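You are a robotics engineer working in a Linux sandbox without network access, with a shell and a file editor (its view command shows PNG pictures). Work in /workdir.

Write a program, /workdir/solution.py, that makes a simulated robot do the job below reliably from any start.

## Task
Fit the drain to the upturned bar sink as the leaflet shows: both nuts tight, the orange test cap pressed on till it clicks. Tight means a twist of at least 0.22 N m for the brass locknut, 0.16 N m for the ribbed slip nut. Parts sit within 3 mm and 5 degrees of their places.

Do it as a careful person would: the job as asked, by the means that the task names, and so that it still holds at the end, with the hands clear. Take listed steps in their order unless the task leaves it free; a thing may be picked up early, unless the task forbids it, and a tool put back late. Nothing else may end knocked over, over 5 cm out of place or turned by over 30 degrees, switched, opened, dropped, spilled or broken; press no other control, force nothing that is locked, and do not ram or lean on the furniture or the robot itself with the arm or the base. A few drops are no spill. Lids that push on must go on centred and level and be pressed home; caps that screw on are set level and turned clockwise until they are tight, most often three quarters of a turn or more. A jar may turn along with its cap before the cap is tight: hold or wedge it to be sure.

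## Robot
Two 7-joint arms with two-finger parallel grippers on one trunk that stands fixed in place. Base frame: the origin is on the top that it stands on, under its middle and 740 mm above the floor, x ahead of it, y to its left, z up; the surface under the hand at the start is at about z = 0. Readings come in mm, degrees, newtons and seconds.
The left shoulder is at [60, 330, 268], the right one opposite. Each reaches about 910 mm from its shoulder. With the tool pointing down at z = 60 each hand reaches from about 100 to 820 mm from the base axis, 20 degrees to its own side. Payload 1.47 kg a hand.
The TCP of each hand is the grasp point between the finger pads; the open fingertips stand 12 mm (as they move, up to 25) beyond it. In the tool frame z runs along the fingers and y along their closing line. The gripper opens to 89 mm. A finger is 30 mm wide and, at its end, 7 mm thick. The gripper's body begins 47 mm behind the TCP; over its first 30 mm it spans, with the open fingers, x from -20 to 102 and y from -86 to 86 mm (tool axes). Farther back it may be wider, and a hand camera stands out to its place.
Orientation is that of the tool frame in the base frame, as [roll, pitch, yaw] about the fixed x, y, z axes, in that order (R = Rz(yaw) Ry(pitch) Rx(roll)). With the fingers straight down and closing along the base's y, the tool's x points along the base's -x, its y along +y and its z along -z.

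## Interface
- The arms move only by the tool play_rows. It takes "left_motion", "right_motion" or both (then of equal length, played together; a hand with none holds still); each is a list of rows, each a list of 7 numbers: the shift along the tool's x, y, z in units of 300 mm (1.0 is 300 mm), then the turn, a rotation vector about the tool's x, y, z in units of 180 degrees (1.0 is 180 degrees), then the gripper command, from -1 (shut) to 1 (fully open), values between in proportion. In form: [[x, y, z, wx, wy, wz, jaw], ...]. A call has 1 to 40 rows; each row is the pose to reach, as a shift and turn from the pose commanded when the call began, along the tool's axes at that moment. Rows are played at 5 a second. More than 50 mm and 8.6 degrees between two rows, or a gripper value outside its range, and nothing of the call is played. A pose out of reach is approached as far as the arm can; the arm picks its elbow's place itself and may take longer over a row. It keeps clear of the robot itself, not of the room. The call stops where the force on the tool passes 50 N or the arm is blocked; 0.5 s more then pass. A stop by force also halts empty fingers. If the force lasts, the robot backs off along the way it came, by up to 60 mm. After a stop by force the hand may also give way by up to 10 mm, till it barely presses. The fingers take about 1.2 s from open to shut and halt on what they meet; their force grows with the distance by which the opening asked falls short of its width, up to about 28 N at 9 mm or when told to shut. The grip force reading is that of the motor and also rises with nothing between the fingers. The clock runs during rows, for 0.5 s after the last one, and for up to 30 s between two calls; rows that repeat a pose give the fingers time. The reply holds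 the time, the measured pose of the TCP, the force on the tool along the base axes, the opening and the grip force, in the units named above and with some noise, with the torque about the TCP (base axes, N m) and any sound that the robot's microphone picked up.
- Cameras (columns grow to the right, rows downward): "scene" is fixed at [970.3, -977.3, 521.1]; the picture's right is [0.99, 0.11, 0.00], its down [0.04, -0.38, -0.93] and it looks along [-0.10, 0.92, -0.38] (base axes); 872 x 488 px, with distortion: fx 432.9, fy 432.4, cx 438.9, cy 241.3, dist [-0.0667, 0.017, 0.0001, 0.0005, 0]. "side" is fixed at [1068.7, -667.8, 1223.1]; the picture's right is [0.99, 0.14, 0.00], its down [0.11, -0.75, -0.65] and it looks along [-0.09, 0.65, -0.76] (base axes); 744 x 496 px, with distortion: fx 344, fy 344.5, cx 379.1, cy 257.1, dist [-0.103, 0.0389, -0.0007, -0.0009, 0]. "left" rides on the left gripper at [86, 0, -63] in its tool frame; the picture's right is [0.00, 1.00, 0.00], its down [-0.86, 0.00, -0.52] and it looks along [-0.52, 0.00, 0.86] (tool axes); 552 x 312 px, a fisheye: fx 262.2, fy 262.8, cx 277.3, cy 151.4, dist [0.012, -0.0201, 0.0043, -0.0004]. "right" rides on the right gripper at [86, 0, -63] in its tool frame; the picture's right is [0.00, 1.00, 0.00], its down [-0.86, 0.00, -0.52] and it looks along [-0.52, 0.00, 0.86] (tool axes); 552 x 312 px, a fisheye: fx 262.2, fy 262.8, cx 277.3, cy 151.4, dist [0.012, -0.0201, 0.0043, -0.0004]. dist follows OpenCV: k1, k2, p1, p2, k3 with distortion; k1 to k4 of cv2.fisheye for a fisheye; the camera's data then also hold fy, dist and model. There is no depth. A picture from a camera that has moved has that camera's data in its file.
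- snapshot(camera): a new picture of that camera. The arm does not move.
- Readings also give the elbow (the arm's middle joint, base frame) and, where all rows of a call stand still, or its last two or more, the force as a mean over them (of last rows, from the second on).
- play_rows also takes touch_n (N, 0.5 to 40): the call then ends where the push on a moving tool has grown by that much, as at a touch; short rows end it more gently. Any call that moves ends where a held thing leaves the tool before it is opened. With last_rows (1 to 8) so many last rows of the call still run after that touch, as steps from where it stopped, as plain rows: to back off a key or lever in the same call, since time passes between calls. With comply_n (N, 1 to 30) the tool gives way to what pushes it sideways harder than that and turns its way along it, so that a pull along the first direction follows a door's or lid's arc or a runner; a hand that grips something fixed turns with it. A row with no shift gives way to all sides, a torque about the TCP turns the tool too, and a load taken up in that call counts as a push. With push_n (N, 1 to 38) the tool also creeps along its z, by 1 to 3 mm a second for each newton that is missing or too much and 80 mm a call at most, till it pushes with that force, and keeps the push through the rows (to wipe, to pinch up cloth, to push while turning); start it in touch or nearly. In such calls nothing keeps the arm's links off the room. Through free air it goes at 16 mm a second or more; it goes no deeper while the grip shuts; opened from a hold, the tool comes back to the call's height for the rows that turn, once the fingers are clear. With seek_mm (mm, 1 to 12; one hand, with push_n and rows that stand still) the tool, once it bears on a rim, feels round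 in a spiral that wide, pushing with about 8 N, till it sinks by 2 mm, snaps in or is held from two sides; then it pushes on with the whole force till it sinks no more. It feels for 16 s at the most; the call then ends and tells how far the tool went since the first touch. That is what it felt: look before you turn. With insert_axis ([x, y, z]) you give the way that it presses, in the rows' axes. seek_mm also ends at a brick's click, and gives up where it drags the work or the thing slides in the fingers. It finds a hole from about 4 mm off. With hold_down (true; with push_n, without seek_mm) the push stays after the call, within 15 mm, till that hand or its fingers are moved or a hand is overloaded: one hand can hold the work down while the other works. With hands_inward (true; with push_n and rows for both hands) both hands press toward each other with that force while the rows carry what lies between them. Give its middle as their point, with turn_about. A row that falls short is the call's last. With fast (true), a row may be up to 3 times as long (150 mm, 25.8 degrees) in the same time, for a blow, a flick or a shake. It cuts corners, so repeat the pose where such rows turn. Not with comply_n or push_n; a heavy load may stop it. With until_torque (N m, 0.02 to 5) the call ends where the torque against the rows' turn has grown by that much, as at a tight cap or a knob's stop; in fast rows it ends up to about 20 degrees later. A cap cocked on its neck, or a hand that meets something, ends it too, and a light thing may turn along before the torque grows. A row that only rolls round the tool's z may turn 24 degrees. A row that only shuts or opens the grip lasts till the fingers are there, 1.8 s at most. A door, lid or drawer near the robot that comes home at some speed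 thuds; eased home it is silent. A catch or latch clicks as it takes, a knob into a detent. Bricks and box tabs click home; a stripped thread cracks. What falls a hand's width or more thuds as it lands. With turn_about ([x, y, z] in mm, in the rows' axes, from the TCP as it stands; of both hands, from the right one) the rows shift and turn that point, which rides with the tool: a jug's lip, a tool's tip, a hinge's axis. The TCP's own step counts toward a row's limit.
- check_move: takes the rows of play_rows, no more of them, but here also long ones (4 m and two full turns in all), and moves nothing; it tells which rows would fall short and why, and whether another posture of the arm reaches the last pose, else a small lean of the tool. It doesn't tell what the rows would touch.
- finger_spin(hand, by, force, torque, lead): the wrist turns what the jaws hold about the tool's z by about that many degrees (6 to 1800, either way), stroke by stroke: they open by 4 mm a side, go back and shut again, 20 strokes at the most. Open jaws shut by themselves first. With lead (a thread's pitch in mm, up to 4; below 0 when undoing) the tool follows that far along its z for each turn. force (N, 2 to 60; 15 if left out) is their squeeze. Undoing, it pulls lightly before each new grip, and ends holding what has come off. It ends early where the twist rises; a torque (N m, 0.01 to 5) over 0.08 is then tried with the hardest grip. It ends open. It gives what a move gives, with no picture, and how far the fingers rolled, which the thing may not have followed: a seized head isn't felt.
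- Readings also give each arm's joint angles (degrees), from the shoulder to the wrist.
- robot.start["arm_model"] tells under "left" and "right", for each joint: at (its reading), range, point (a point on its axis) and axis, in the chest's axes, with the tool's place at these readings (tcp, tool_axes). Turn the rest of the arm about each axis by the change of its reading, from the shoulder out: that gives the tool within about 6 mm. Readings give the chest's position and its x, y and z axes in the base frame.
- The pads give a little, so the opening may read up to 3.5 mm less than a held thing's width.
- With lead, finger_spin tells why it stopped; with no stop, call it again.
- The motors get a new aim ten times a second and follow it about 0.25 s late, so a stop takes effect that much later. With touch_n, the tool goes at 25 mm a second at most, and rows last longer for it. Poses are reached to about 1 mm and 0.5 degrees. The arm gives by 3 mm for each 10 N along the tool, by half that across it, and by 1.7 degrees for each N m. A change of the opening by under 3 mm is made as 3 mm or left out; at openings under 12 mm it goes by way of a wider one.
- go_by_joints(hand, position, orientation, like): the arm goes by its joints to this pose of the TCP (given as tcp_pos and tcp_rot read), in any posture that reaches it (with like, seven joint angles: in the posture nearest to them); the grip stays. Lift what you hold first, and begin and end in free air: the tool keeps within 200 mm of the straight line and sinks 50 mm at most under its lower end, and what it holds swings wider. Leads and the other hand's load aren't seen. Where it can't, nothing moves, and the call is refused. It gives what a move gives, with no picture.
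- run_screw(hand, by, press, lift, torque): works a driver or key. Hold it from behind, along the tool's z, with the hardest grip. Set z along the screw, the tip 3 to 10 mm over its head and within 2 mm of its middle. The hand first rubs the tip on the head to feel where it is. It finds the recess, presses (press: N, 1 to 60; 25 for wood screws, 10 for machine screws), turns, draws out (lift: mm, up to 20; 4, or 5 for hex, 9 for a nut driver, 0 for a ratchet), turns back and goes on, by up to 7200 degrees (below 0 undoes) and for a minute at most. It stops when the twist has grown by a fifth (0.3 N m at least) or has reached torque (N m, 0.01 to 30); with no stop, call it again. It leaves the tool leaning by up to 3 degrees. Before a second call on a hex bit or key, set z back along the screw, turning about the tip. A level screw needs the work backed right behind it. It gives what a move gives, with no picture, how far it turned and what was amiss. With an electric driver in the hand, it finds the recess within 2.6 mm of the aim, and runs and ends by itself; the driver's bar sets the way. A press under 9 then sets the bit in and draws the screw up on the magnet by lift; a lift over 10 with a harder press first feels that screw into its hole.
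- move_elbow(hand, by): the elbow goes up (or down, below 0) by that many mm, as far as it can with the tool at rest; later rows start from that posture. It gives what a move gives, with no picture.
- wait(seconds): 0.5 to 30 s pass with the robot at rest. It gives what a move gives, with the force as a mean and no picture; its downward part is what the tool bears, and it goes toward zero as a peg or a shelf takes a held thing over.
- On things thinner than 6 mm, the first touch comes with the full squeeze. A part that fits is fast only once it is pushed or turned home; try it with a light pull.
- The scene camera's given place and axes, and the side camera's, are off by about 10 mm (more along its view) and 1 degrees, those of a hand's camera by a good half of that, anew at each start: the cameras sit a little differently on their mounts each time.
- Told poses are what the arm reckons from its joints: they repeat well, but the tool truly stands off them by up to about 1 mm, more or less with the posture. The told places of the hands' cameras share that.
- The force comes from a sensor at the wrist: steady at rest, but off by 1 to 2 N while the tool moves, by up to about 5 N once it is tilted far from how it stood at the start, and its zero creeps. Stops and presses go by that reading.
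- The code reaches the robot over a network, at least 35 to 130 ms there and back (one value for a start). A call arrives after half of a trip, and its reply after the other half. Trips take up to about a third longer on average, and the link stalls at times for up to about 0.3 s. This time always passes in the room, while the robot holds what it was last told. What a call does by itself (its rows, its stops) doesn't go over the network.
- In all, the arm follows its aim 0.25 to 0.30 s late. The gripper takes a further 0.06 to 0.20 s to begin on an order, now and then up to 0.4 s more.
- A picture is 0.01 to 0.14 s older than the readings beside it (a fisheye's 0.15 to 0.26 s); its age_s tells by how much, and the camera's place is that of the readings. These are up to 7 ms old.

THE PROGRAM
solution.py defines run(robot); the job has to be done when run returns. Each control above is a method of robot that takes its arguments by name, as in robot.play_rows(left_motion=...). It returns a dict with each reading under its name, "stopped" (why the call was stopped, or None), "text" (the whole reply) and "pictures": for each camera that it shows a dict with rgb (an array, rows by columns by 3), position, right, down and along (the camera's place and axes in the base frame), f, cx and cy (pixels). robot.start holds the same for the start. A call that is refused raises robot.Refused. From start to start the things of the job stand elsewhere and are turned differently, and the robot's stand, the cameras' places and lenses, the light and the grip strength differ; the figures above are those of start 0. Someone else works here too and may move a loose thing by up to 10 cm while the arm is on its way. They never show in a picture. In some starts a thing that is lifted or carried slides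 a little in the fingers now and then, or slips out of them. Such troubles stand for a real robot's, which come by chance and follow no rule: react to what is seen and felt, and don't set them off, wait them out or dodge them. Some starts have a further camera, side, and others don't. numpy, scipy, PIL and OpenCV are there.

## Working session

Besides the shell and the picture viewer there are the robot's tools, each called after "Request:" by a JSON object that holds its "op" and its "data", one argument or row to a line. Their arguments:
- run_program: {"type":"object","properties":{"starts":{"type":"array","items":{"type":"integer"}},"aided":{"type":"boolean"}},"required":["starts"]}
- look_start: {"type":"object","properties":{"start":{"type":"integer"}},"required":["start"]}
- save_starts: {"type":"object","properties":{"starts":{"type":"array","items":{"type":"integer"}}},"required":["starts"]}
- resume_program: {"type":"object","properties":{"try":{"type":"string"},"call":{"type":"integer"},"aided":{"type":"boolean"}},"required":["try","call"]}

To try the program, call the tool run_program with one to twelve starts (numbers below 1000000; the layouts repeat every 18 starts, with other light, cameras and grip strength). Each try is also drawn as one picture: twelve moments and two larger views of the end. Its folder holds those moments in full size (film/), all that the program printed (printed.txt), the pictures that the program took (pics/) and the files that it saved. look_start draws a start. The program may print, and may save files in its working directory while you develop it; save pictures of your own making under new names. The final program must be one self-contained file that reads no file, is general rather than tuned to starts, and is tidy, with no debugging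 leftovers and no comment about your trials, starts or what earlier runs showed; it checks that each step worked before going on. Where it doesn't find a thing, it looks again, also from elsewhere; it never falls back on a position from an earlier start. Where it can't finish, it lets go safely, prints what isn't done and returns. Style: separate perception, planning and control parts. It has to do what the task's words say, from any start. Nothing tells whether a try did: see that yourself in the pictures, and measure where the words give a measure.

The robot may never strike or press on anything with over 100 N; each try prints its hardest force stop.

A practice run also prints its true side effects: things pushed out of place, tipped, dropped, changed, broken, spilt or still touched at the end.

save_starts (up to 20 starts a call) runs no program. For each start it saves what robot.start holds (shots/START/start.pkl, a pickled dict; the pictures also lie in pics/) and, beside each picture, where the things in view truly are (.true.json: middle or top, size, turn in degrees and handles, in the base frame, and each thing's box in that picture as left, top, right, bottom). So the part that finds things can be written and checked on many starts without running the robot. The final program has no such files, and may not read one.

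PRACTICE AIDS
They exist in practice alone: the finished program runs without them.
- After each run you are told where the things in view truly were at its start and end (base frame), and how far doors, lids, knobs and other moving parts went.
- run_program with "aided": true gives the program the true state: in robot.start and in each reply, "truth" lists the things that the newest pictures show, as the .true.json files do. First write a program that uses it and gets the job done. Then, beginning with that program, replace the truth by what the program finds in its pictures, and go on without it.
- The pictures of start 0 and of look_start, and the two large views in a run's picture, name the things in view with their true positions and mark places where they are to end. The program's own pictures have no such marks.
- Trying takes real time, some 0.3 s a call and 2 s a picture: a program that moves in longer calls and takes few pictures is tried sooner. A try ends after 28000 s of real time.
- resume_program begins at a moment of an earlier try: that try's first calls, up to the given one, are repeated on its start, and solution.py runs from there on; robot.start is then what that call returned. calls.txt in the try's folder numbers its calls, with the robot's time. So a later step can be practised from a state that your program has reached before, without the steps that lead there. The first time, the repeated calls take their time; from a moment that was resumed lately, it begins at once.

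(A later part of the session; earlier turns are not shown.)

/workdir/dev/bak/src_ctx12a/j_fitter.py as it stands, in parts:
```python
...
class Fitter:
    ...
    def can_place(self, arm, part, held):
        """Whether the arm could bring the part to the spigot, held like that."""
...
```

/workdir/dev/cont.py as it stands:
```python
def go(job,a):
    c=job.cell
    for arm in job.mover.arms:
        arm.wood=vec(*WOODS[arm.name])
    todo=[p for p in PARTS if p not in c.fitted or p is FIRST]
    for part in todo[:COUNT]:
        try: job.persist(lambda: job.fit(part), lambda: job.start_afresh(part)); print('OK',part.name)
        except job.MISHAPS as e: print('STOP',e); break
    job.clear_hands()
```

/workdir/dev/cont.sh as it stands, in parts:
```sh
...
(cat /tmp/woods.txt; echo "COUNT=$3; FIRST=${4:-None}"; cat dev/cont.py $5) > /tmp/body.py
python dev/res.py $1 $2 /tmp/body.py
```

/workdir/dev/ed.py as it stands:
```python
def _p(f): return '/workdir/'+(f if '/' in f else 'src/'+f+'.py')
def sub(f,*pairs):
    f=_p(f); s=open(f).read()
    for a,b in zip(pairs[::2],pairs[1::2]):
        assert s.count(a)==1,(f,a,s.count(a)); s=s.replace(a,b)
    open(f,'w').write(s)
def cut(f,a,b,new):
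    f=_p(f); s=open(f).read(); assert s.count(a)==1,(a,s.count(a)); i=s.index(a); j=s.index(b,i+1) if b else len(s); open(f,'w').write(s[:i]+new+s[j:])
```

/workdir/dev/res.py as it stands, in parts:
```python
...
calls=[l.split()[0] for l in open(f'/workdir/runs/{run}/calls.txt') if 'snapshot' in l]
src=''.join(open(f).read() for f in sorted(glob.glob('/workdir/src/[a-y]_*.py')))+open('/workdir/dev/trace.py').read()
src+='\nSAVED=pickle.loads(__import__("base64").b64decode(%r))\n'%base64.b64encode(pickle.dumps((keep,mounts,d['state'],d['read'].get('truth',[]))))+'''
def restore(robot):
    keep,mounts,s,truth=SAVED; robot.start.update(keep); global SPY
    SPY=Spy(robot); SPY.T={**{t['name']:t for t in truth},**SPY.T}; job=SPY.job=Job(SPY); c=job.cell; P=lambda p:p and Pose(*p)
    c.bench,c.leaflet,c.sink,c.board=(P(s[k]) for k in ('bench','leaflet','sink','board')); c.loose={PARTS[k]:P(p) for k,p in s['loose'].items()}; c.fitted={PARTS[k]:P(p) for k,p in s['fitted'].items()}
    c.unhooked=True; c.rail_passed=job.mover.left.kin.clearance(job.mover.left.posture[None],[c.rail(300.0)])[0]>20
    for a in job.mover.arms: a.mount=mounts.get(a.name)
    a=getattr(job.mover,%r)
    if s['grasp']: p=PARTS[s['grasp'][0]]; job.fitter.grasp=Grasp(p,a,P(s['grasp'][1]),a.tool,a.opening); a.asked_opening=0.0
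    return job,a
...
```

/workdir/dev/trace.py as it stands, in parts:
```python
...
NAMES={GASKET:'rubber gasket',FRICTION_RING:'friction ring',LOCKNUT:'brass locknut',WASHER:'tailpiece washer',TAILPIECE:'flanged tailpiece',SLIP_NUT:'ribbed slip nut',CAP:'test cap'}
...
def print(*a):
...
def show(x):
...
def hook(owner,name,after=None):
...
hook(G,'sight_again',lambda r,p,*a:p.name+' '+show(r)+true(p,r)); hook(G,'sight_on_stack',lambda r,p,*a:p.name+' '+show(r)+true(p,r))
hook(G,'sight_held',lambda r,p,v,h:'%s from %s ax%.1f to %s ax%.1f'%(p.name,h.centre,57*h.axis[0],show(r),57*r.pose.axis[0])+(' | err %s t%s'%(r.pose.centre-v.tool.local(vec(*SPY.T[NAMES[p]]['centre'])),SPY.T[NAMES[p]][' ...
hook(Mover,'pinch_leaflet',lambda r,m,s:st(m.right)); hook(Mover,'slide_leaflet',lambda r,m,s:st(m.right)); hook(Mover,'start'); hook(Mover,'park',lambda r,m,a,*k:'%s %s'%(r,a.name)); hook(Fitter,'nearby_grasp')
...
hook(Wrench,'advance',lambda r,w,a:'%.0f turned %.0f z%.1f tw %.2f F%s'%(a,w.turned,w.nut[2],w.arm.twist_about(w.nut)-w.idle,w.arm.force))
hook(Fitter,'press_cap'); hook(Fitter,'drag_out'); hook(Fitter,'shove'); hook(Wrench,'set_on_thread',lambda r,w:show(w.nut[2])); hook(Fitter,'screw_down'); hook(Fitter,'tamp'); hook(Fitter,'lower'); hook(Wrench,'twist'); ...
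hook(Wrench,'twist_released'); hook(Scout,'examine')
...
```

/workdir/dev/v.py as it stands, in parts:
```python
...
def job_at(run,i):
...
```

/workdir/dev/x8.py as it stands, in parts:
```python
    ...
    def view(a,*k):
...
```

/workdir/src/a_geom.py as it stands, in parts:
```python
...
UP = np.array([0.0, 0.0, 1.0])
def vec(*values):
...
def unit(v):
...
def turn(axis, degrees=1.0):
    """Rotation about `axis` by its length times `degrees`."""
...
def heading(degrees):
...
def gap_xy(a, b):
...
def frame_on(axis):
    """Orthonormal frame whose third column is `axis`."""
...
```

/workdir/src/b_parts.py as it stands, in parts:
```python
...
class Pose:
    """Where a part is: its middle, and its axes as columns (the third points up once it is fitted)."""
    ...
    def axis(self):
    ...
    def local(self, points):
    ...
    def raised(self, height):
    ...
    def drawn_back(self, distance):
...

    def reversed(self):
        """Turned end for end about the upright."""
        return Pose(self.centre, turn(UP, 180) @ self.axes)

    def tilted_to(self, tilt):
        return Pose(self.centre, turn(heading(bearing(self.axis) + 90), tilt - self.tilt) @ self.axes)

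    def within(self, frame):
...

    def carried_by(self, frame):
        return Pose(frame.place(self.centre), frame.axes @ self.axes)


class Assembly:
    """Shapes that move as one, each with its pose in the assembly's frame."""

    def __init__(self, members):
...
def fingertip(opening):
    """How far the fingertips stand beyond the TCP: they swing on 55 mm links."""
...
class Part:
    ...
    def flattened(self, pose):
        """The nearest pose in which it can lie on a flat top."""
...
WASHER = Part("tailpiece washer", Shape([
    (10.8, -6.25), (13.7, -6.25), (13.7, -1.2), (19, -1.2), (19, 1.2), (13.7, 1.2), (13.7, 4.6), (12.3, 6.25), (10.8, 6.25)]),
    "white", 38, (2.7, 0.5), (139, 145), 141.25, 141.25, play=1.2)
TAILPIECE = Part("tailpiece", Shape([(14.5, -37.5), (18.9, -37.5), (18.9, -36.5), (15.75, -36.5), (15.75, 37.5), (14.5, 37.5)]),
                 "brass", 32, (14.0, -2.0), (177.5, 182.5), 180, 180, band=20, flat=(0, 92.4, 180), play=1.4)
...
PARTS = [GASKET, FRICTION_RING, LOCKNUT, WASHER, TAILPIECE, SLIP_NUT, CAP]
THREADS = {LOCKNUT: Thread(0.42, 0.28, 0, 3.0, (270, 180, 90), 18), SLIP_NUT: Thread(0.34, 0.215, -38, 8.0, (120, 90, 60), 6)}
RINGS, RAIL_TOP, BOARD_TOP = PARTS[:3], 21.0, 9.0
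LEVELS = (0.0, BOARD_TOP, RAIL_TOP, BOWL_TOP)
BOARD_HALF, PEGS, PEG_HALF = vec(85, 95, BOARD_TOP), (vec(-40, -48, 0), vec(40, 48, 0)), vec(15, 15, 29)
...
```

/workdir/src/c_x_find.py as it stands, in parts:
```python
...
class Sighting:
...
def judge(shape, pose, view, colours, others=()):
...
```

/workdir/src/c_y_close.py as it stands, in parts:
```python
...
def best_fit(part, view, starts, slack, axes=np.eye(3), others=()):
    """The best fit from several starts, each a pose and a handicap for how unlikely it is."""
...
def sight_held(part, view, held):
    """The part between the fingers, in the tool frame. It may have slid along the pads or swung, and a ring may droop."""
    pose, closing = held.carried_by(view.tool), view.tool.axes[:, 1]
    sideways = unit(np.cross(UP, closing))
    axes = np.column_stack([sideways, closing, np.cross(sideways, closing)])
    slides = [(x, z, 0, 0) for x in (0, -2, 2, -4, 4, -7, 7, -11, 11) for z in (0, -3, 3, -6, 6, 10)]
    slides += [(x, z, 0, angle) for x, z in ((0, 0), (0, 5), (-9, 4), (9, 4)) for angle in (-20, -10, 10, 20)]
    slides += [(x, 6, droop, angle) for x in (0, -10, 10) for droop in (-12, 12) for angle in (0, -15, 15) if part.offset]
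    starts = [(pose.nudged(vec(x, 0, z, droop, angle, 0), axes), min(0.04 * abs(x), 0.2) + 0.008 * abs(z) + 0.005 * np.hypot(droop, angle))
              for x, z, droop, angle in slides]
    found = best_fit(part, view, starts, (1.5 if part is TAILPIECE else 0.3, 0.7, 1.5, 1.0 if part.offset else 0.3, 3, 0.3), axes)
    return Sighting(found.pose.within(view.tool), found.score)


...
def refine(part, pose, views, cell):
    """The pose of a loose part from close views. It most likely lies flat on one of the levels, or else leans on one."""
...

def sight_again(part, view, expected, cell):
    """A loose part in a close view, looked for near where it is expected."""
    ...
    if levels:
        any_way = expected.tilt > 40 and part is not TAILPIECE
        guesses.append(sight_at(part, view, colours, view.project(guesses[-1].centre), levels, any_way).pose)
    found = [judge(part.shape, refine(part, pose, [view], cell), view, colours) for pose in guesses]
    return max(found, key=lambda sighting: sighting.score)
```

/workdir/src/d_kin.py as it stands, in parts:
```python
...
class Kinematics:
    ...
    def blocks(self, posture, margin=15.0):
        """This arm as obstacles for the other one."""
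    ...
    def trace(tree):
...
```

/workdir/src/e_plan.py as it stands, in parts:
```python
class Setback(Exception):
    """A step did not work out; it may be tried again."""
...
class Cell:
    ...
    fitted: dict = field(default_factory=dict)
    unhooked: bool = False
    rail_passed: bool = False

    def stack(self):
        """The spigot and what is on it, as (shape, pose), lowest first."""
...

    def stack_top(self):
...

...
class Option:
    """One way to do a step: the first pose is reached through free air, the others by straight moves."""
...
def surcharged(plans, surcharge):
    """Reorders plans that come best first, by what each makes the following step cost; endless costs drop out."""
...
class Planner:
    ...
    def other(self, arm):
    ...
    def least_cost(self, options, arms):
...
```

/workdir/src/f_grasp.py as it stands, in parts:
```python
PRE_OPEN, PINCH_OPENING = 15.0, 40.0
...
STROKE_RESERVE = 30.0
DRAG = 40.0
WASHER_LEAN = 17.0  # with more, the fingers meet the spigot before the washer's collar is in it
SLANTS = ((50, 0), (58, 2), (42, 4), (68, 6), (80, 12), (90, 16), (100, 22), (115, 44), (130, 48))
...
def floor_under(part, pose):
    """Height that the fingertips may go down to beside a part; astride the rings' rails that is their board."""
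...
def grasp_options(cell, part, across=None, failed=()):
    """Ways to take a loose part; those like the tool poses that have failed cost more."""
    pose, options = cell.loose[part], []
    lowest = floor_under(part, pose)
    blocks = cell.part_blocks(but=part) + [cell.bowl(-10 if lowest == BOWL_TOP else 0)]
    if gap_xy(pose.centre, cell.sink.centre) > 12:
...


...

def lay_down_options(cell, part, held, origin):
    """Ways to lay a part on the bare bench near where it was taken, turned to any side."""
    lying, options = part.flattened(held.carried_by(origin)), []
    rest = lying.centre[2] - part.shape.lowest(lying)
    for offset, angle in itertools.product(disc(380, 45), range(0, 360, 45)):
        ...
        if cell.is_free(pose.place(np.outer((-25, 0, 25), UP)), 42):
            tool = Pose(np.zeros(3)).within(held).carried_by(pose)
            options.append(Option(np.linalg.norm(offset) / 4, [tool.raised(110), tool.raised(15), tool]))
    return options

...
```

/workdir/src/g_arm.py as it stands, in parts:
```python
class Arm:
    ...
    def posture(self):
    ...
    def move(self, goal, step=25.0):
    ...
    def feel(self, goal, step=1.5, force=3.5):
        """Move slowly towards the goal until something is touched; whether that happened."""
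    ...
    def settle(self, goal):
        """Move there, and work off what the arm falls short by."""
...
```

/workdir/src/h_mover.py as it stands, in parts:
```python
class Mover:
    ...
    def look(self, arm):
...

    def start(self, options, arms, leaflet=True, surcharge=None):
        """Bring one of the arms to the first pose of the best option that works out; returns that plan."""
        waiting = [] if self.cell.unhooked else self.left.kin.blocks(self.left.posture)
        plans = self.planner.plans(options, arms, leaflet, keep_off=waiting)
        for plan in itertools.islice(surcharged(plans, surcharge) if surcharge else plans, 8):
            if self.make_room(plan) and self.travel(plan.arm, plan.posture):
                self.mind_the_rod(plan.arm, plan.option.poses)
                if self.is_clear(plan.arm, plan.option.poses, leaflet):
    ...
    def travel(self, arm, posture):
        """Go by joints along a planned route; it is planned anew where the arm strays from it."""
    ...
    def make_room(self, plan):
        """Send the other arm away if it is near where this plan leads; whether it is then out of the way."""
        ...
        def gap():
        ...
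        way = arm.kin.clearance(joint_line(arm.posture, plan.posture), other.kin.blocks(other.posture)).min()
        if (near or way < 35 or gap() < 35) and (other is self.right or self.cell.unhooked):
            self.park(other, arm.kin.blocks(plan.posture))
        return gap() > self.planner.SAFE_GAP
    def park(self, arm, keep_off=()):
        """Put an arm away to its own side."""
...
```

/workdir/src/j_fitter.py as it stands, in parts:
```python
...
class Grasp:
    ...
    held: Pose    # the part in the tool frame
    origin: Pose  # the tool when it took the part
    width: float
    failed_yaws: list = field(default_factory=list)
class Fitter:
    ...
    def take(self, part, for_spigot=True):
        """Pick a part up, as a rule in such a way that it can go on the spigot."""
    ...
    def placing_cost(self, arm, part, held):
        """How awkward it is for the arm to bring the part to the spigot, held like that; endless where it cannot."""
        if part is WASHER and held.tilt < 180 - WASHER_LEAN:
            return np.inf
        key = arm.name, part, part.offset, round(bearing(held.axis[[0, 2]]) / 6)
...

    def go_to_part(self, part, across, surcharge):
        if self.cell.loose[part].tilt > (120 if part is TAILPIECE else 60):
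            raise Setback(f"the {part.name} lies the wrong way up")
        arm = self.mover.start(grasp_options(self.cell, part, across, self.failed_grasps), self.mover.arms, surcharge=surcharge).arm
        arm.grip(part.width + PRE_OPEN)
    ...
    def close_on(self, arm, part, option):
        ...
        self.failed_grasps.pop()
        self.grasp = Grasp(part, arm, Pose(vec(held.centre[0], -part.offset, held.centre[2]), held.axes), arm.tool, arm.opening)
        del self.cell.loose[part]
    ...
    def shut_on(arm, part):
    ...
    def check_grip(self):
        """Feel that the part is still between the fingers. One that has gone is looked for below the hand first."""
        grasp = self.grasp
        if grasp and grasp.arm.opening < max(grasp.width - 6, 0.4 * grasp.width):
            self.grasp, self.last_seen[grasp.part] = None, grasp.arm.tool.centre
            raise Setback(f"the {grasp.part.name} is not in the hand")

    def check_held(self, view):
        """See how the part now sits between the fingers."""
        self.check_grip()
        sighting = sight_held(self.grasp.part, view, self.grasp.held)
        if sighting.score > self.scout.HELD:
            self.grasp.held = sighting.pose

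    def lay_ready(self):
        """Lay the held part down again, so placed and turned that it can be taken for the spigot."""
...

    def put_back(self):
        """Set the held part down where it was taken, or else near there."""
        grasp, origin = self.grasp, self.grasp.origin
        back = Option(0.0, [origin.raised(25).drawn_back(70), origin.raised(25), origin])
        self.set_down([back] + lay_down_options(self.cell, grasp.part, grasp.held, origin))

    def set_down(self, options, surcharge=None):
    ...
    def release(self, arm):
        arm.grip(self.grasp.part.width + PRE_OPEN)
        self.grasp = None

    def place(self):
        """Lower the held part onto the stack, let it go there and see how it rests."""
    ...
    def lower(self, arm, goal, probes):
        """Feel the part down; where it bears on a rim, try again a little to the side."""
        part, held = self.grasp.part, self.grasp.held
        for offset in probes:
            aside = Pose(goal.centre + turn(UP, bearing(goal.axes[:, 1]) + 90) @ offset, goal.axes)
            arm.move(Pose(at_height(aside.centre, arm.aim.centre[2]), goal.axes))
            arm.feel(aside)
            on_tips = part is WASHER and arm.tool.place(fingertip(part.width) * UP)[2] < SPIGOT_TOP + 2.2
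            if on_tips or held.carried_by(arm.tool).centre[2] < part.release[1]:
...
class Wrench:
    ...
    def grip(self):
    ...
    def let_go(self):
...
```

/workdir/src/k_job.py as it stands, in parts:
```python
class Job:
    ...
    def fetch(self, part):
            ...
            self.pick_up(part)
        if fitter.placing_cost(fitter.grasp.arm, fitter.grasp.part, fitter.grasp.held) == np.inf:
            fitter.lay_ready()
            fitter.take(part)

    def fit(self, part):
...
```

```bash
cd /workdir; cat > /tmp/e8.py <<'EOF'
exec(open('/workdir/dev/ed.py').read())
sub('a_geom' if 'def reversed' in open('/workdir/src/a_geom.py').read() else 'b_parts','''    def tilted_to(self, tilt):''','''    def turned_over(self):
        return Pose(self.centre, self.axes * vec(1, -1, -1))

    def tilted_to(self, tilt):''','''    def carried_by(self, frame):
        return Pose(frame.place(self.centre), frame.axes @ self.axes)
''','''    def carried_by(self, frame):
        return Pose(frame.place(self.centre), frame.axes @ self.axes)

    def carrier(self, pose):
        """The frame that carries this pose to the given one."""
        return Pose(np.zeros(3)).within(self).carried_by(pose)
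''')
sub('b_parts','''RINGS, RAIL_TOP, BOARD_TOP = PARTS[:3], 21.0, 9.0
''','''RINGS, CUPS = PARTS[:3], PARTS[5:]  # a cup is open at one end, and has to be the right way up
RAIL_TOP, BOARD_TOP = 21.0, 9.0
''')
sub('e_plan','''    unhooked: bool = False
''','''    let_go: set = field(default_factory=set)  # parts that have left a hand, and so may lie any way up
    unhooked: bool = False
''')
# perception
sub('c_y_close','''def sight_again(part, view, expected, cell):''','''def likelier_way_up(sightings, view):
    """The best of the sightings of a cup. Its open end shows more edges than the closed one, and fainter ones."""
    return max(sightings, key=lambda seen: seen.score + 0.06 * (unit(seen.pose.centre - view.frame.centre) @ seen.pose.axis > 0.4))


def sight_again(part, view, expected, cell):''','''        any_way = expected.tilt > 40 and part is not TAILPIECE
''','''        any_way = (expected.tilt > 40 or part in cell.let_go) and part is not TAILPIECE
''','''    found = [judge(part.shape, refine(part, pose, [view], cell), view, colours) for pose in guesses]
    return max(found, key=lambda sighting: sighting.score)''','''    either_way = part in CUPS and (part in cell.let_go or expected.tilt > 40)
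    guesses += [pose.turned_over() for pose in guesses if either_way]
    found = [judge(part.shape, refine(part, pose, [view], cell), view, colours) for pose in guesses]
    return likelier_way_up(found, view) if either_way else max(found, key=lambda sighting: sighting.score)''',
'''    """The part between the fingers, in the tool frame. It may have slid along the pads or swung, and a ring may droop."""''',
'''    """The part between the fingers. It may have slid along the pads or swung, and a ring may droop."""''',
'''    found = best_fit(part, view, starts, (1.5 if part is TAILPIECE else 0.3, 0.7, 1.5, 1.0 if part.offset else 0.3, 3, 0.3), axes)
    return Sighting(found.pose.within(view.tool), found.score)''',
'''    return best_fit(part, view, starts, (1.5 if part is TAILPIECE else 0.3, 0.7, 1.5, 1.0 if part.offset else 0.3, 3, 0.3), axes)''')
sub('j_fitter','''        sighting = sight_held(self.grasp.part, view, self.grasp.held)
        if sighting.score > self.scout.HELD:
            self.grasp.held = sighting.pose
''','''        part, held = self.grasp.part, self.grasp.held
        guesses = [held, held.turned_over()] if part in CUPS and part in self.cell.let_go else [held]
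        sighting = likelier_way_up([sight_held(part, view, guess) for guess in guesses], view)
        if sighting.score > self.scout.HELD:
            self.grasp.held = sighting.pose.within(view.tool)
''')
# grasping any way up
sub('f_grasp','''    pose, options = cell.loose[part], []
    lowest = floor_under(part, pose)
''','''    pose, options = cell.loose[part], []
    lowest, pose = floor_under(part, pose), pose.turned_over() if pose.tilt > 120 else pose
''','''def lay_down_options(cell, part, held, origin):
    """Ways to lay a part on the bare bench near where it was taken, turned to any side."""
    lying, options = part.flattened(held.carried_by(origin)), []
''','''def offer_options(cell, held, side):
    """Ways to hold a part out to the hand on that side, top first and away from the stack."""
    options = []
    for x, y, askew, roll in itertools.product((450, 550, 650), (-200, 0, 200), (0, -30, 30), range(0, 360, 45)):
        pose = Pose(vec(x, y, 330), frame_on(heading(90 * side + askew)) @ turn(UP, roll))
        if gap_xy(pose.centre, cell.sink.centre) > 110:
            options.append(Option(0.1 * abs(askew) + 0.02 * abs(y), [held.carrier(pose)]))
    return options


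def takeover_options(part, pose, giver):
    """Ways to take a part from its top end, the fingers between those of the hand that gives it: far, and near."""
    options = []
    for flip, lean in itertools.product((1, -1), (0, 12, 24)):
        closing = flip * unit(np.cross(pose.axis, giver.axes[:, 1]))
        axes = np.column_stack([np.cross(closing, -pose.axis), closing, -pose.axis]) @ turn((0, lean, 0))
        tool = Pose(pose.place(part.band * UP) - axes[:, 2] * (fingertip(part.width) - part.overlap[0]), axes)
        options.append(Option(0.2 * lean, [tool.drawn_back(2 * HANDOVER_GAP), tool.drawn_back(HANDOVER_GAP)]))
    return options


def lay_down_options(cell, part, held, origin):
    """Ways to lay a part on the bare bench near where it lay, turned to any side."""
    lying, options = part.flattened(origin), []
''','''            tool = Pose(np.zeros(3)).within(held).carried_by(pose)
''','''            tool = held.carrier(pose)
''','''DRAG = 40.0
''','''DRAG, HANDOVER_GAP = 40.0, 70.0
''')
sub('j_fitter','''    origin: Pose  # the tool when it took the part
''','''    origin: Pose  # where the part lay
''','''        if self.cell.loose[part].tilt > (120 if part is TAILPIECE else 60):
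            raise Setback(f"the {part.name} lies the wrong way up")
''','''        if part is TAILPIECE and self.cell.loose[part].tilt > 120:
            raise Setback(f"the {part.name} stands on its head")
''','''held.axes), arm.tool, arm.opening)''','''held.axes), held.carried_by(arm.tool), arm.opening)''',
'''            self.grasp, self.last_seen[grasp.part] = None, grasp.arm.tool.centre
''','''            self.grasp, self.last_seen[grasp.part] = None, grasp.arm.tool.centre
            self.cell.let_go.add(grasp.part)
''','''        grasp, origin = self.grasp, self.grasp.origin
        back = Option(0.0, [origin.raised(25).drawn_back(70), origin.raised(25), origin])
        self.set_down([back] + lay_down_options(self.cell, grasp.part, grasp.held, origin))
''','''        grasp = self.grasp
        tool = grasp.held.carrier(grasp.origin)
        back = Option(0.0, [tool.raised(25).drawn_back(70), tool.raised(25), tool])
        self.set_down([back] + lay_down_options(self.cell, grasp.part, grasp.held, grasp.origin))
''','''        arm.grip(self.grasp.part.width + PRE_OPEN)
        self.grasp = None
''','''        arm.grip(self.grasp.part.width + PRE_OPEN)
        self.cell.let_go.add(self.grasp.part)
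        self.grasp = None
''','''    def put_back(self):''','''    def hand_over(self):
        """Pass a part that lay the wrong way up to the other hand, which takes it from the right end."""
        mover, grasp = self.mover, self.grasp
        part, giver, taker = grasp.part, grasp.arm, mover.planner.other(grasp.arm)

        def takeovers(tool):
            return takeover_options(part, grasp.held.carried_by(tool), tool)

        def taking_cost(_, option):
            return mover.planner.least_cost(takeovers(option.poses[0]), [taker])

        def placing_cost(arm, option):
            return self.placing_cost(arm, part, grasp.held.carried_by(giver.tool).within(option.poses[1]))

        mover.park(taker)
        mover.start(offer_options(self.cell, grasp.held, np.sign(taker.kin.shoulder[1])), [giver], surcharge=taking_cost)
        self.check_held(mover.look(giver))
        far, near = mover.start(takeovers(giver.tool), [taker], surcharge=placing_cost, staying=giver).option.poses
        taker.grip(part.width + PRE_OPEN)
        taker.settle(near)
        if taker.feel(taker.aim.drawn_back(-HANDOVER_GAP), step=3.0, force=5.0):
            taker.move(far)
            raise Setback(f"the hands met in passing the {part.name}")
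        self.shut_on(taker, part)
        held = grasp.held.carried_by(giver.tool).within(taker.tool)
        self.release(giver)
        self.grasp = Grasp(part, taker, Pose(held.centre * vec(1, 0, 1), held.axes), Pose(grasp.origin.centre), taker.opening)
        giver.move(giver.aim.drawn_back(2 * HANDOVER_GAP))
        self.check_held(mover.look(taker))

    def put_back(self):''')
sub('h_mover','''    def start(self, options, arms, leaflet=True, surcharge=None):
        """Bring one of the arms to the first pose of the best option that works out; returns that plan."""
        waiting = [] if self.cell.unhooked else self.left.kin.blocks(self.left.posture)
        plans = self.planner.plans(options, arms, leaflet, keep_off=waiting)
        for plan in itertools.islice(surcharged(plans, surcharge) if surcharge else plans, 8):
            if self.make_room(plan) and self.travel(plan.arm, plan.posture):
''','''    def start(self, options, arms, leaflet=True, surcharge=None, staying=None):
        """Bring one of the arms to the first pose of the best option that works out; returns that plan.

        The other arm makes room, unless it is `staying` or still hooked over the rod.
        """
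        staying = staying if self.cell.unhooked else self.left
        plans = self.planner.plans(options, arms, leaflet, keep_off=staying.kin.blocks(staying.posture) if staying else ())
        for plan in itertools.islice(surcharged(plans, surcharge) if surcharge else plans, 8):
            if (staying or self.make_room(plan)) and self.travel(plan.arm, plan.posture):
''','''        if (near or way < 35 or gap() < 35) and (other is self.right or self.cell.unhooked):
''','''        if near or way < 35 or gap() < 35:
''')
sub('k_job','''        if fitter.placing_cost(fitter.grasp.arm, fitter.grasp.part, fitter.grasp.held) == np.inf:
            fitter.lay_ready()
            fitter.take(part)
''','''        if not fitter.can_place() and part is not TAILPIECE and fitter.grasp.held.tilt < 130:
            fitter.hand_over()
        if not fitter.can_place():
            fitter.lay_ready()
            fitter.take(part)
''')
sub('j_fitter','''    def go_to_part(self''','''    def can_place(self):
        return self.placing_cost(self.grasp.arm, self.grasp.part, self.grasp.held) < np.inf

    def go_to_part(self''','''        if part is WASHER and held.tilt < 180 - WASHER_LEAN:
''','''        if held.tilt < (180 - WASHER_LEAN if part is WASHER else 95):
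''')
sub('dev/trace.py',"""lambda r,p,v,h:'%s from %s ax%.1f to %s ax%.1f'%(p.name,h.centre,57*h.axis[0],show(r),57*r.pose.axis[0])+(' | err %s t%s'%(r.pose.centre-v.tool.local(vec(*SPY.T[NAMES[p]]['centre']))""",
"""lambda r,p,v,h:'%s from %s ax%.1f to %s ax%.1f'%(p.name,h.centre,57*h.axis[0],show(Sighting(r.pose.within(v.tool),r.score)),57*r.pose.within(v.tool).axis[0])+(' | err %s t%s'%(r.pose.within(v.tool).centre-v.tool.local(vec(*SPY.T[NAMES[p]]['centre']))""","hook(Fitter,'shove');","hook(Fitter,'shove'); hook(Fitter,'hand_over');")
sub('dev/res.py',"P(s['grasp'][1]),a.tool,a.opening)","P(s['grasp'][1]),P(s['grasp'][1]).carried_by(a.tool).raised(-70),a.opening)")
EOF
python /tmp/e8.py; grep -n "origin" src/*.py | cut -c1-150; cat > /tmp/a5.py <<'EOF'
exec(open('/workdir/dev/v.py').read())
for run,i in (('053_start0',137),('053_start6',93),('053_start11',133),('054_start130',47)):
    j,v=job_at(run,i); P,held=v.held; m=j.mover; pl=m.planner
    for giver in m.arms:
      for name,h in (('down',held.turned_over()),('edge',Pose(held.centre,turn((0,90,0))))):
        taker=pl.other(giver); t0=time.time()
        def tc(_,o): return pl.least_cost(takeover_options(P,h.carried_by(o.poses[0]),o.poses[0]),[taker])
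        p=next(surcharged(pl.plans(offer_options(j.cell,h,np.sign(taker.kin.shoulder[1])),[giver]),tc),None)
        if p:
            t=p.option.poses[0]; q=next(pl.plans(takeover_options(P,h.carried_by(t),t),[taker],keep_off=giver.kin.blocks(p.posture)),None)
            print(run,giver.name,name,round(p.cost),h.carried_by(t).centre,p.posture.round(),q and (round(q.cost),q.posture.round()),'%.0fs'%(time.time()-t0))
        else: print(run,giver.name,name,None)
EOF
python /tmp/a5.py
```

```text
src/d_kin.py:29:        origin, chest = np.array(start["chest position"], float), np.array(start["chest axes"], float).T
src/d_kin.py:30:        self.points = np.array(model["point"], float) @ chest.T + origin
src/d_kin.py:36:        self.tcp = rot[6] @ (chest @ model["tcp"] + origin) + shift[6]
src/f_grasp.py:144:def lay_down_options(cell, part, held, origin):
src/f_grasp.py:146:    lying, options = part.flattened(origin), []
src/j_fitter.py:8:    origin: Pose  # where the part lay
src/j_fitter.py:177:        self.set_down(lay_down_options(self.cell, grasp.part, grasp.held, grasp.origin), unless_handy)
src/j_fitter.py:205:        self.grasp = Grasp(part, taker, Pose(held.centre * vec(1, 0, 1), held.axes), Pose(grasp.origin.centre), taker.opening)
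src/j_fitter.py:212:        tool = grasp.held.carrier(grasp.origin)
src/j_fitter.py:214:        self.set_down([back] + lay_down_options(self.cell, grasp.part, grasp.held, grasp.origin))
053_start0 right down 12 [650.   0. 330.] [136. -67. -93.  97.  10.  36. -99.] (7, array([-158.,  -39.,  138.,   90.,  104.,  114.,  -47.])) 22s
053_start0 right edge 10 [650.   0. 330.] [ 89.  22. -63. 102.  -9.  30. -48.] (48, array([-156.,  -29.,  146.,  121.,  119.,  109.,  -94.])) 6s
053_start0 left down 11 [650.   0. 330.] [-142.  -38.  136.   85.  102.   98.  -98.] (4, array([122., -88., -84.,  96.,  -2.,  52.,  23.])) 7s
053_start0 left edge 10 [650.   0. 330.] [-122.  -30.  144.  124.   -5.  -61.  -71.] (22, array([ 93., -42., -68., 129.,  18.,  16., 117.])) 3s
053_start6 right down 16 [450. 200. 330.] [ 43.  21. -11. 113. 116.  81.  -2.] (16, array([-162.,  -29.,  113.,  113.,   75.,  141.,   80.])) 21s
053_start6 right edge 14 [650.   0. 330.] [ 47.  12. -13. 100. -38.  36. -30.] (57, array([-156.,  -29.,  146.,  121.,  119.,  109.,  -94.])) 9s
053_start6 left down 16 [450. 200. 330.] [-146.  -31.  118.   98.   69.  139. -143.] (7, array([ 46.,  13., -21., 144., -48., -78., -70.])) 7s
053_start6 left edge 14 [650.   0. 330.] [-125.  -29.  147.  124.   -5.  -60.  -73.] (54, array([ 45., -12., -33., 123.,  72.,  40.,  83.])) 4s
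053_start11 right down 14 [650.   0. 330.] [137. -75. -92.  96.  19.  39.  76.] (6, array([-164.,  -36.,  146.,   90.,  100.,  110.,  -40.])) 15s
053_start11 right edge 10 [650.   0. 330.] [ 54.  13. -22. 100. -35.  35. -32.] (25, array([-160.,  -28.,  151.,  121.,  117.,  107.,  -95.])) 4s
053_start11 left down 13 [450. 200. 330.] [-161.  -31.  137.   99.   70.  140.   47.] (5, array([116.,  31., -83., 153., -22., -82., 135.])) 14s
053_start11 left edge 12 [450. 200. 330.] [-140.  -34.  151.   58.    1.  135. -110.] (59, array([  62.,  -23.,   -5.,  138., -118.,   17., -106.])) 4s
054_start130 right down 12 [550.   0. 330.] [118. -53. -82. 123.  10.  24.  89.] (6, array([ 45.,  28., -65., 115., 100., 119., -57.])) 18s
054_start130 right edge 10 [550.   0. 330.] [ 45.  27. -17.  62.   8.  92. -60.] (28, array([ 112.,   31., -122.,  150.,  116.,   99.,  -38.])) 6s
054_start130 left down 10 [550.   0. 330.] [ 51.  18. -47. 102.  80.  88.  84.] (5, array([104., -83., -84., 122.,   7.,  44.,  19.])) 5s
054_start130 left edge 7 [550.   0. 330.] [ 59.  31. -41.  62.  20.  94. -66.] (23, array([ 90., -86., -81., 156.,  -8.,  -0.,  17.])) 3s
```

```bash
cd /workdir; ls; wc -l src/*; cat dev/res.py; cat dev/cont.sh; cat dev/mk.sh
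```

```text
dev
log.txt
pics
runs
shots
solution.py
src
start0
    61 src/a_geom.py
   285 src/b_parts.py
   191 src/c_view.py
    97 src/c_workplace.py
   123 src/c_x_find.py
   120 src/c_y_close.py
   265 src/d_kin.py
   245 src/e_plan.py
   270 src/f_grasp.py
   110 src/g_arm.py
   133 src/h_mover.py
   163 src/i_scout.py
   455 src/j_fitter.py
   110 src/k_job.py
  2628 total
# res.py RUN PIC body.py : solution.py that restores the job's state as it was at picture PIC; prints the call to resume at
import sys,glob,pickle,re,base64
run,n,body=sys.argv[1],int(sys.argv[2]),sys.argv[3]
fs=sorted(glob.glob(f'/workdir/runs/{run}/p_*.pkl'))[:n]; mounts={}
for f in fs:
    d=pickle.load(open(f,'rb')); mounts[f.split('_')[-1][:-4]]=d['mount']
keep={k:d['read'][k] for k in ('arm_model','chest position','chest axes')}
calls=[l.split()[0] for l in open(f'/workdir/runs/{run}/calls.txt') if 'snapshot' in l]
src=''.join(open(f).read() for f in sorted(glob.glob('/workdir/src/[a-y]_*.py')))+open('/workdir/dev/trace.py').read()
src+='\nSAVED=pickle.loads(__import__("base64").b64decode(%r))\n'%base64.b64encode(pickle.dumps((keep,mounts,d['state'],d['read'].get('truth',[]))))+'''
def restore(robot):
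    keep,mounts,s,truth=SAVED; robot.start.update(keep); global SPY
    SPY=Spy(robot); SPY.T={**{t['name']:t for t in truth},**SPY.T}; job=SPY.job=Job(SPY); c=job.cell; P=lambda p:p and Pose(*p)
    c.bench,c.leaflet,c.sink,c.board=(P(s[k]) for k in ('bench','leaflet','sink','board')); c.loose={PARTS[k]:P(p) for k,p in s['loose'].items()}; c.fitted={PARTS[k]:P(p) for k,p in s['fitted'].items()}
    c.unhooked=True; c.rail_passed=job.mover.left.kin.clearance(job.mover.left.posture[None],[c.rail(300.0)])[0]>20
    for a in job.mover.arms: a.mount=mounts.get(a.name)
    a=getattr(job.mover,%r)
    if s['grasp']: p=PARTS[s['grasp'][0]]; job.fitter.grasp=Grasp(p,a,P(s['grasp'][1]),P(s['grasp'][1]).carried_by(a.tool).raised(-70),a.opening); a.asked_opening=0.0
    return job,a
def tr(p):
    t=SPY.T[NAMES.get(p,p)]; return '%%s t%%s y%%s'%%(t['centre'],t['tilt'],t['yaw'])
def run(robot): go(*restore(robot))
'''%fs[-1].split('_')[-1][:-4]+open(body).read()
open('/workdir/solution.py','w').write(src); print('call',calls[n-1])
#!/bin/bash
# cont.sh RUN PIC COUNT [FIRST] [extra.py]
cd /workdir
python - "$1" <<'PY' > /tmp/woods.txt
import sys,glob
exec(open('/workdir/dev/lib.py').read())
W={}
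for h,i in (('right',2),('left',0)):
    g=sorted(glob.glob(f'/workdir/runs/{sys.argv[1]}/p_*{h}.pkl')); W[h]=[float(x) for x in load(g[i]).wood]
print('WOODS=',W)
PY
(cat /tmp/woods.txt; echo "COUNT=$3; FIRST=${4:-None}"; cat dev/cont.py $5) > /tmp/body.py
python dev/res.py $1 $2 /tmp/body.py
#!/bin/bash
cat src/[a-y]_*.py "$@" > solution.py
```

```bash
cd /workdir; cat src/k_job.py
```

```text
class Job:
    """The steps in the leaflet's order; a step that does not work out is tried again from what is then seen."""
    MOST_SETBACKS = 14
    MISHAPS = (Setback, ValueError, LookupError)  # the last two arise where a picture gives nothing to work with

    def __init__(self, robot):
        self.cell = Cell()
        self.mover = Mover(robot, self.cell)
        self.scout = Scout(self.mover)
        self.fitter = Fitter(self.mover, self.scout)
        self.done = []
        self.snaps_before_cap = 0

    def run(self):
        try:
            self.persist(self.scout.survey)
            self.persist(self.mover.unhook, self.scout.survey)
            self.persist(self.scout.calibrate_left, self.scout.survey)
            for part in PARTS:
                self.persist(lambda: self.fit(part), lambda: self.start_afresh(part))
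                self.done.append(part)
                print(f"Fitted: {part.name}.")
        except self.MISHAPS as setback:
            print(f"Stopped: {setback}. Not done: {', '.join(part.name for part in PARTS if part not in self.done)}.")
        self.clear_hands()

    def persist(self, step, start_afresh=None):
        """Try a step until it works out, afresh after every third setback."""
        stale = False
        for attempt in itertools.count():
            try:
                for arm in self.mover.arms if attempt else ():
                    self.mover.withdraw(arm)
                if stale and start_afresh:
                    start_afresh()
                stale = False
                return step()
            except self.MISHAPS as setback:
                if attempt == self.MOST_SETBACKS:
                    raise
                stale = stale or attempt % 3 == 2
                print(f"Setback: {setback}.")

    def start_afresh(self, part):
        """Empty the hands, put the arms away and forget where the part and the sink were seen."""
        self.clear_hands()
        self.cell.loose.pop(part, None)
        self.scout.sink_lost = True

    def pick_up(self, part):
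        """Take the part, if possible in such a way that it can go on the spigot; draw it out first where it is hemmed in."""
        with suppress(NoWay):
            return self.fitter.take(part)
        self.scout.examine(part)
        for for_spigot in (True, False):
            with suppress(NoWay):
                return self.fitter.take(part, for_spigot)
        self.fitter.drag_out(part)
        return self.fitter.take(part, for_spigot=False)

    def fetch(self, part):
        fitter = self.fitter
        if fitter.grasp is None:
            self.pick_up(part)
        if not fitter.can_place() and part is not TAILPIECE and fitter.grasp.held.tilt < 130:
            fitter.hand_over()
        if not fitter.can_place():
            fitter.lay_ready()
            fitter.take(part)

    def fit(self, part):
        cell, fitter = self.cell, self.fitter
        fitter.check_grip()
        if self.scout.sink_lost:
            self.scout.find_sink_again(fitter.free_arms())
        if not (fitter.grasp or part in cell.loose or part in cell.fitted):
            self.scout.search(part, fitter.last_seen.get(part))
        if part not in cell.fitted:
            self.fetch(part)
            self.snaps_before_cap = fitter.snaps()
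            fitter.place()
        if part in RINGS and cell.lies_on_top(part):
            fitter.shove(part)
        if part in RINGS and not cell.rests_well(part) and not cell.lies_on_top(part):
            fitter.tamp(part)
        if not cell.rests_well(part):
            if part not in RINGS:
                cell.loose[part] = cell.fitted.pop(part)
            raise Setback(f"the {part.name} is hung up")
        if part in THREADS and not fitter.screw_down(part):
            raise Setback(f"the {part.name} is not tight on its seat")
        if part is CAP and not fitter.press_cap(self.snaps_before_cap):
            raise Setback("the cap did not snap on")

    def clear_hands(self):
        try:
            if self.fitter.grasp:
                self.fitter.put_back()
            for arm in self.mover.arms:
                self.mover.withdraw(arm)
                if self.cell.unhooked:
                    self.mover.park(arm)
        except self.MISHAPS as setback:
            print(f"The hands could not be put away: {setback}.")


def run(robot):
    Job(robot).run()
```

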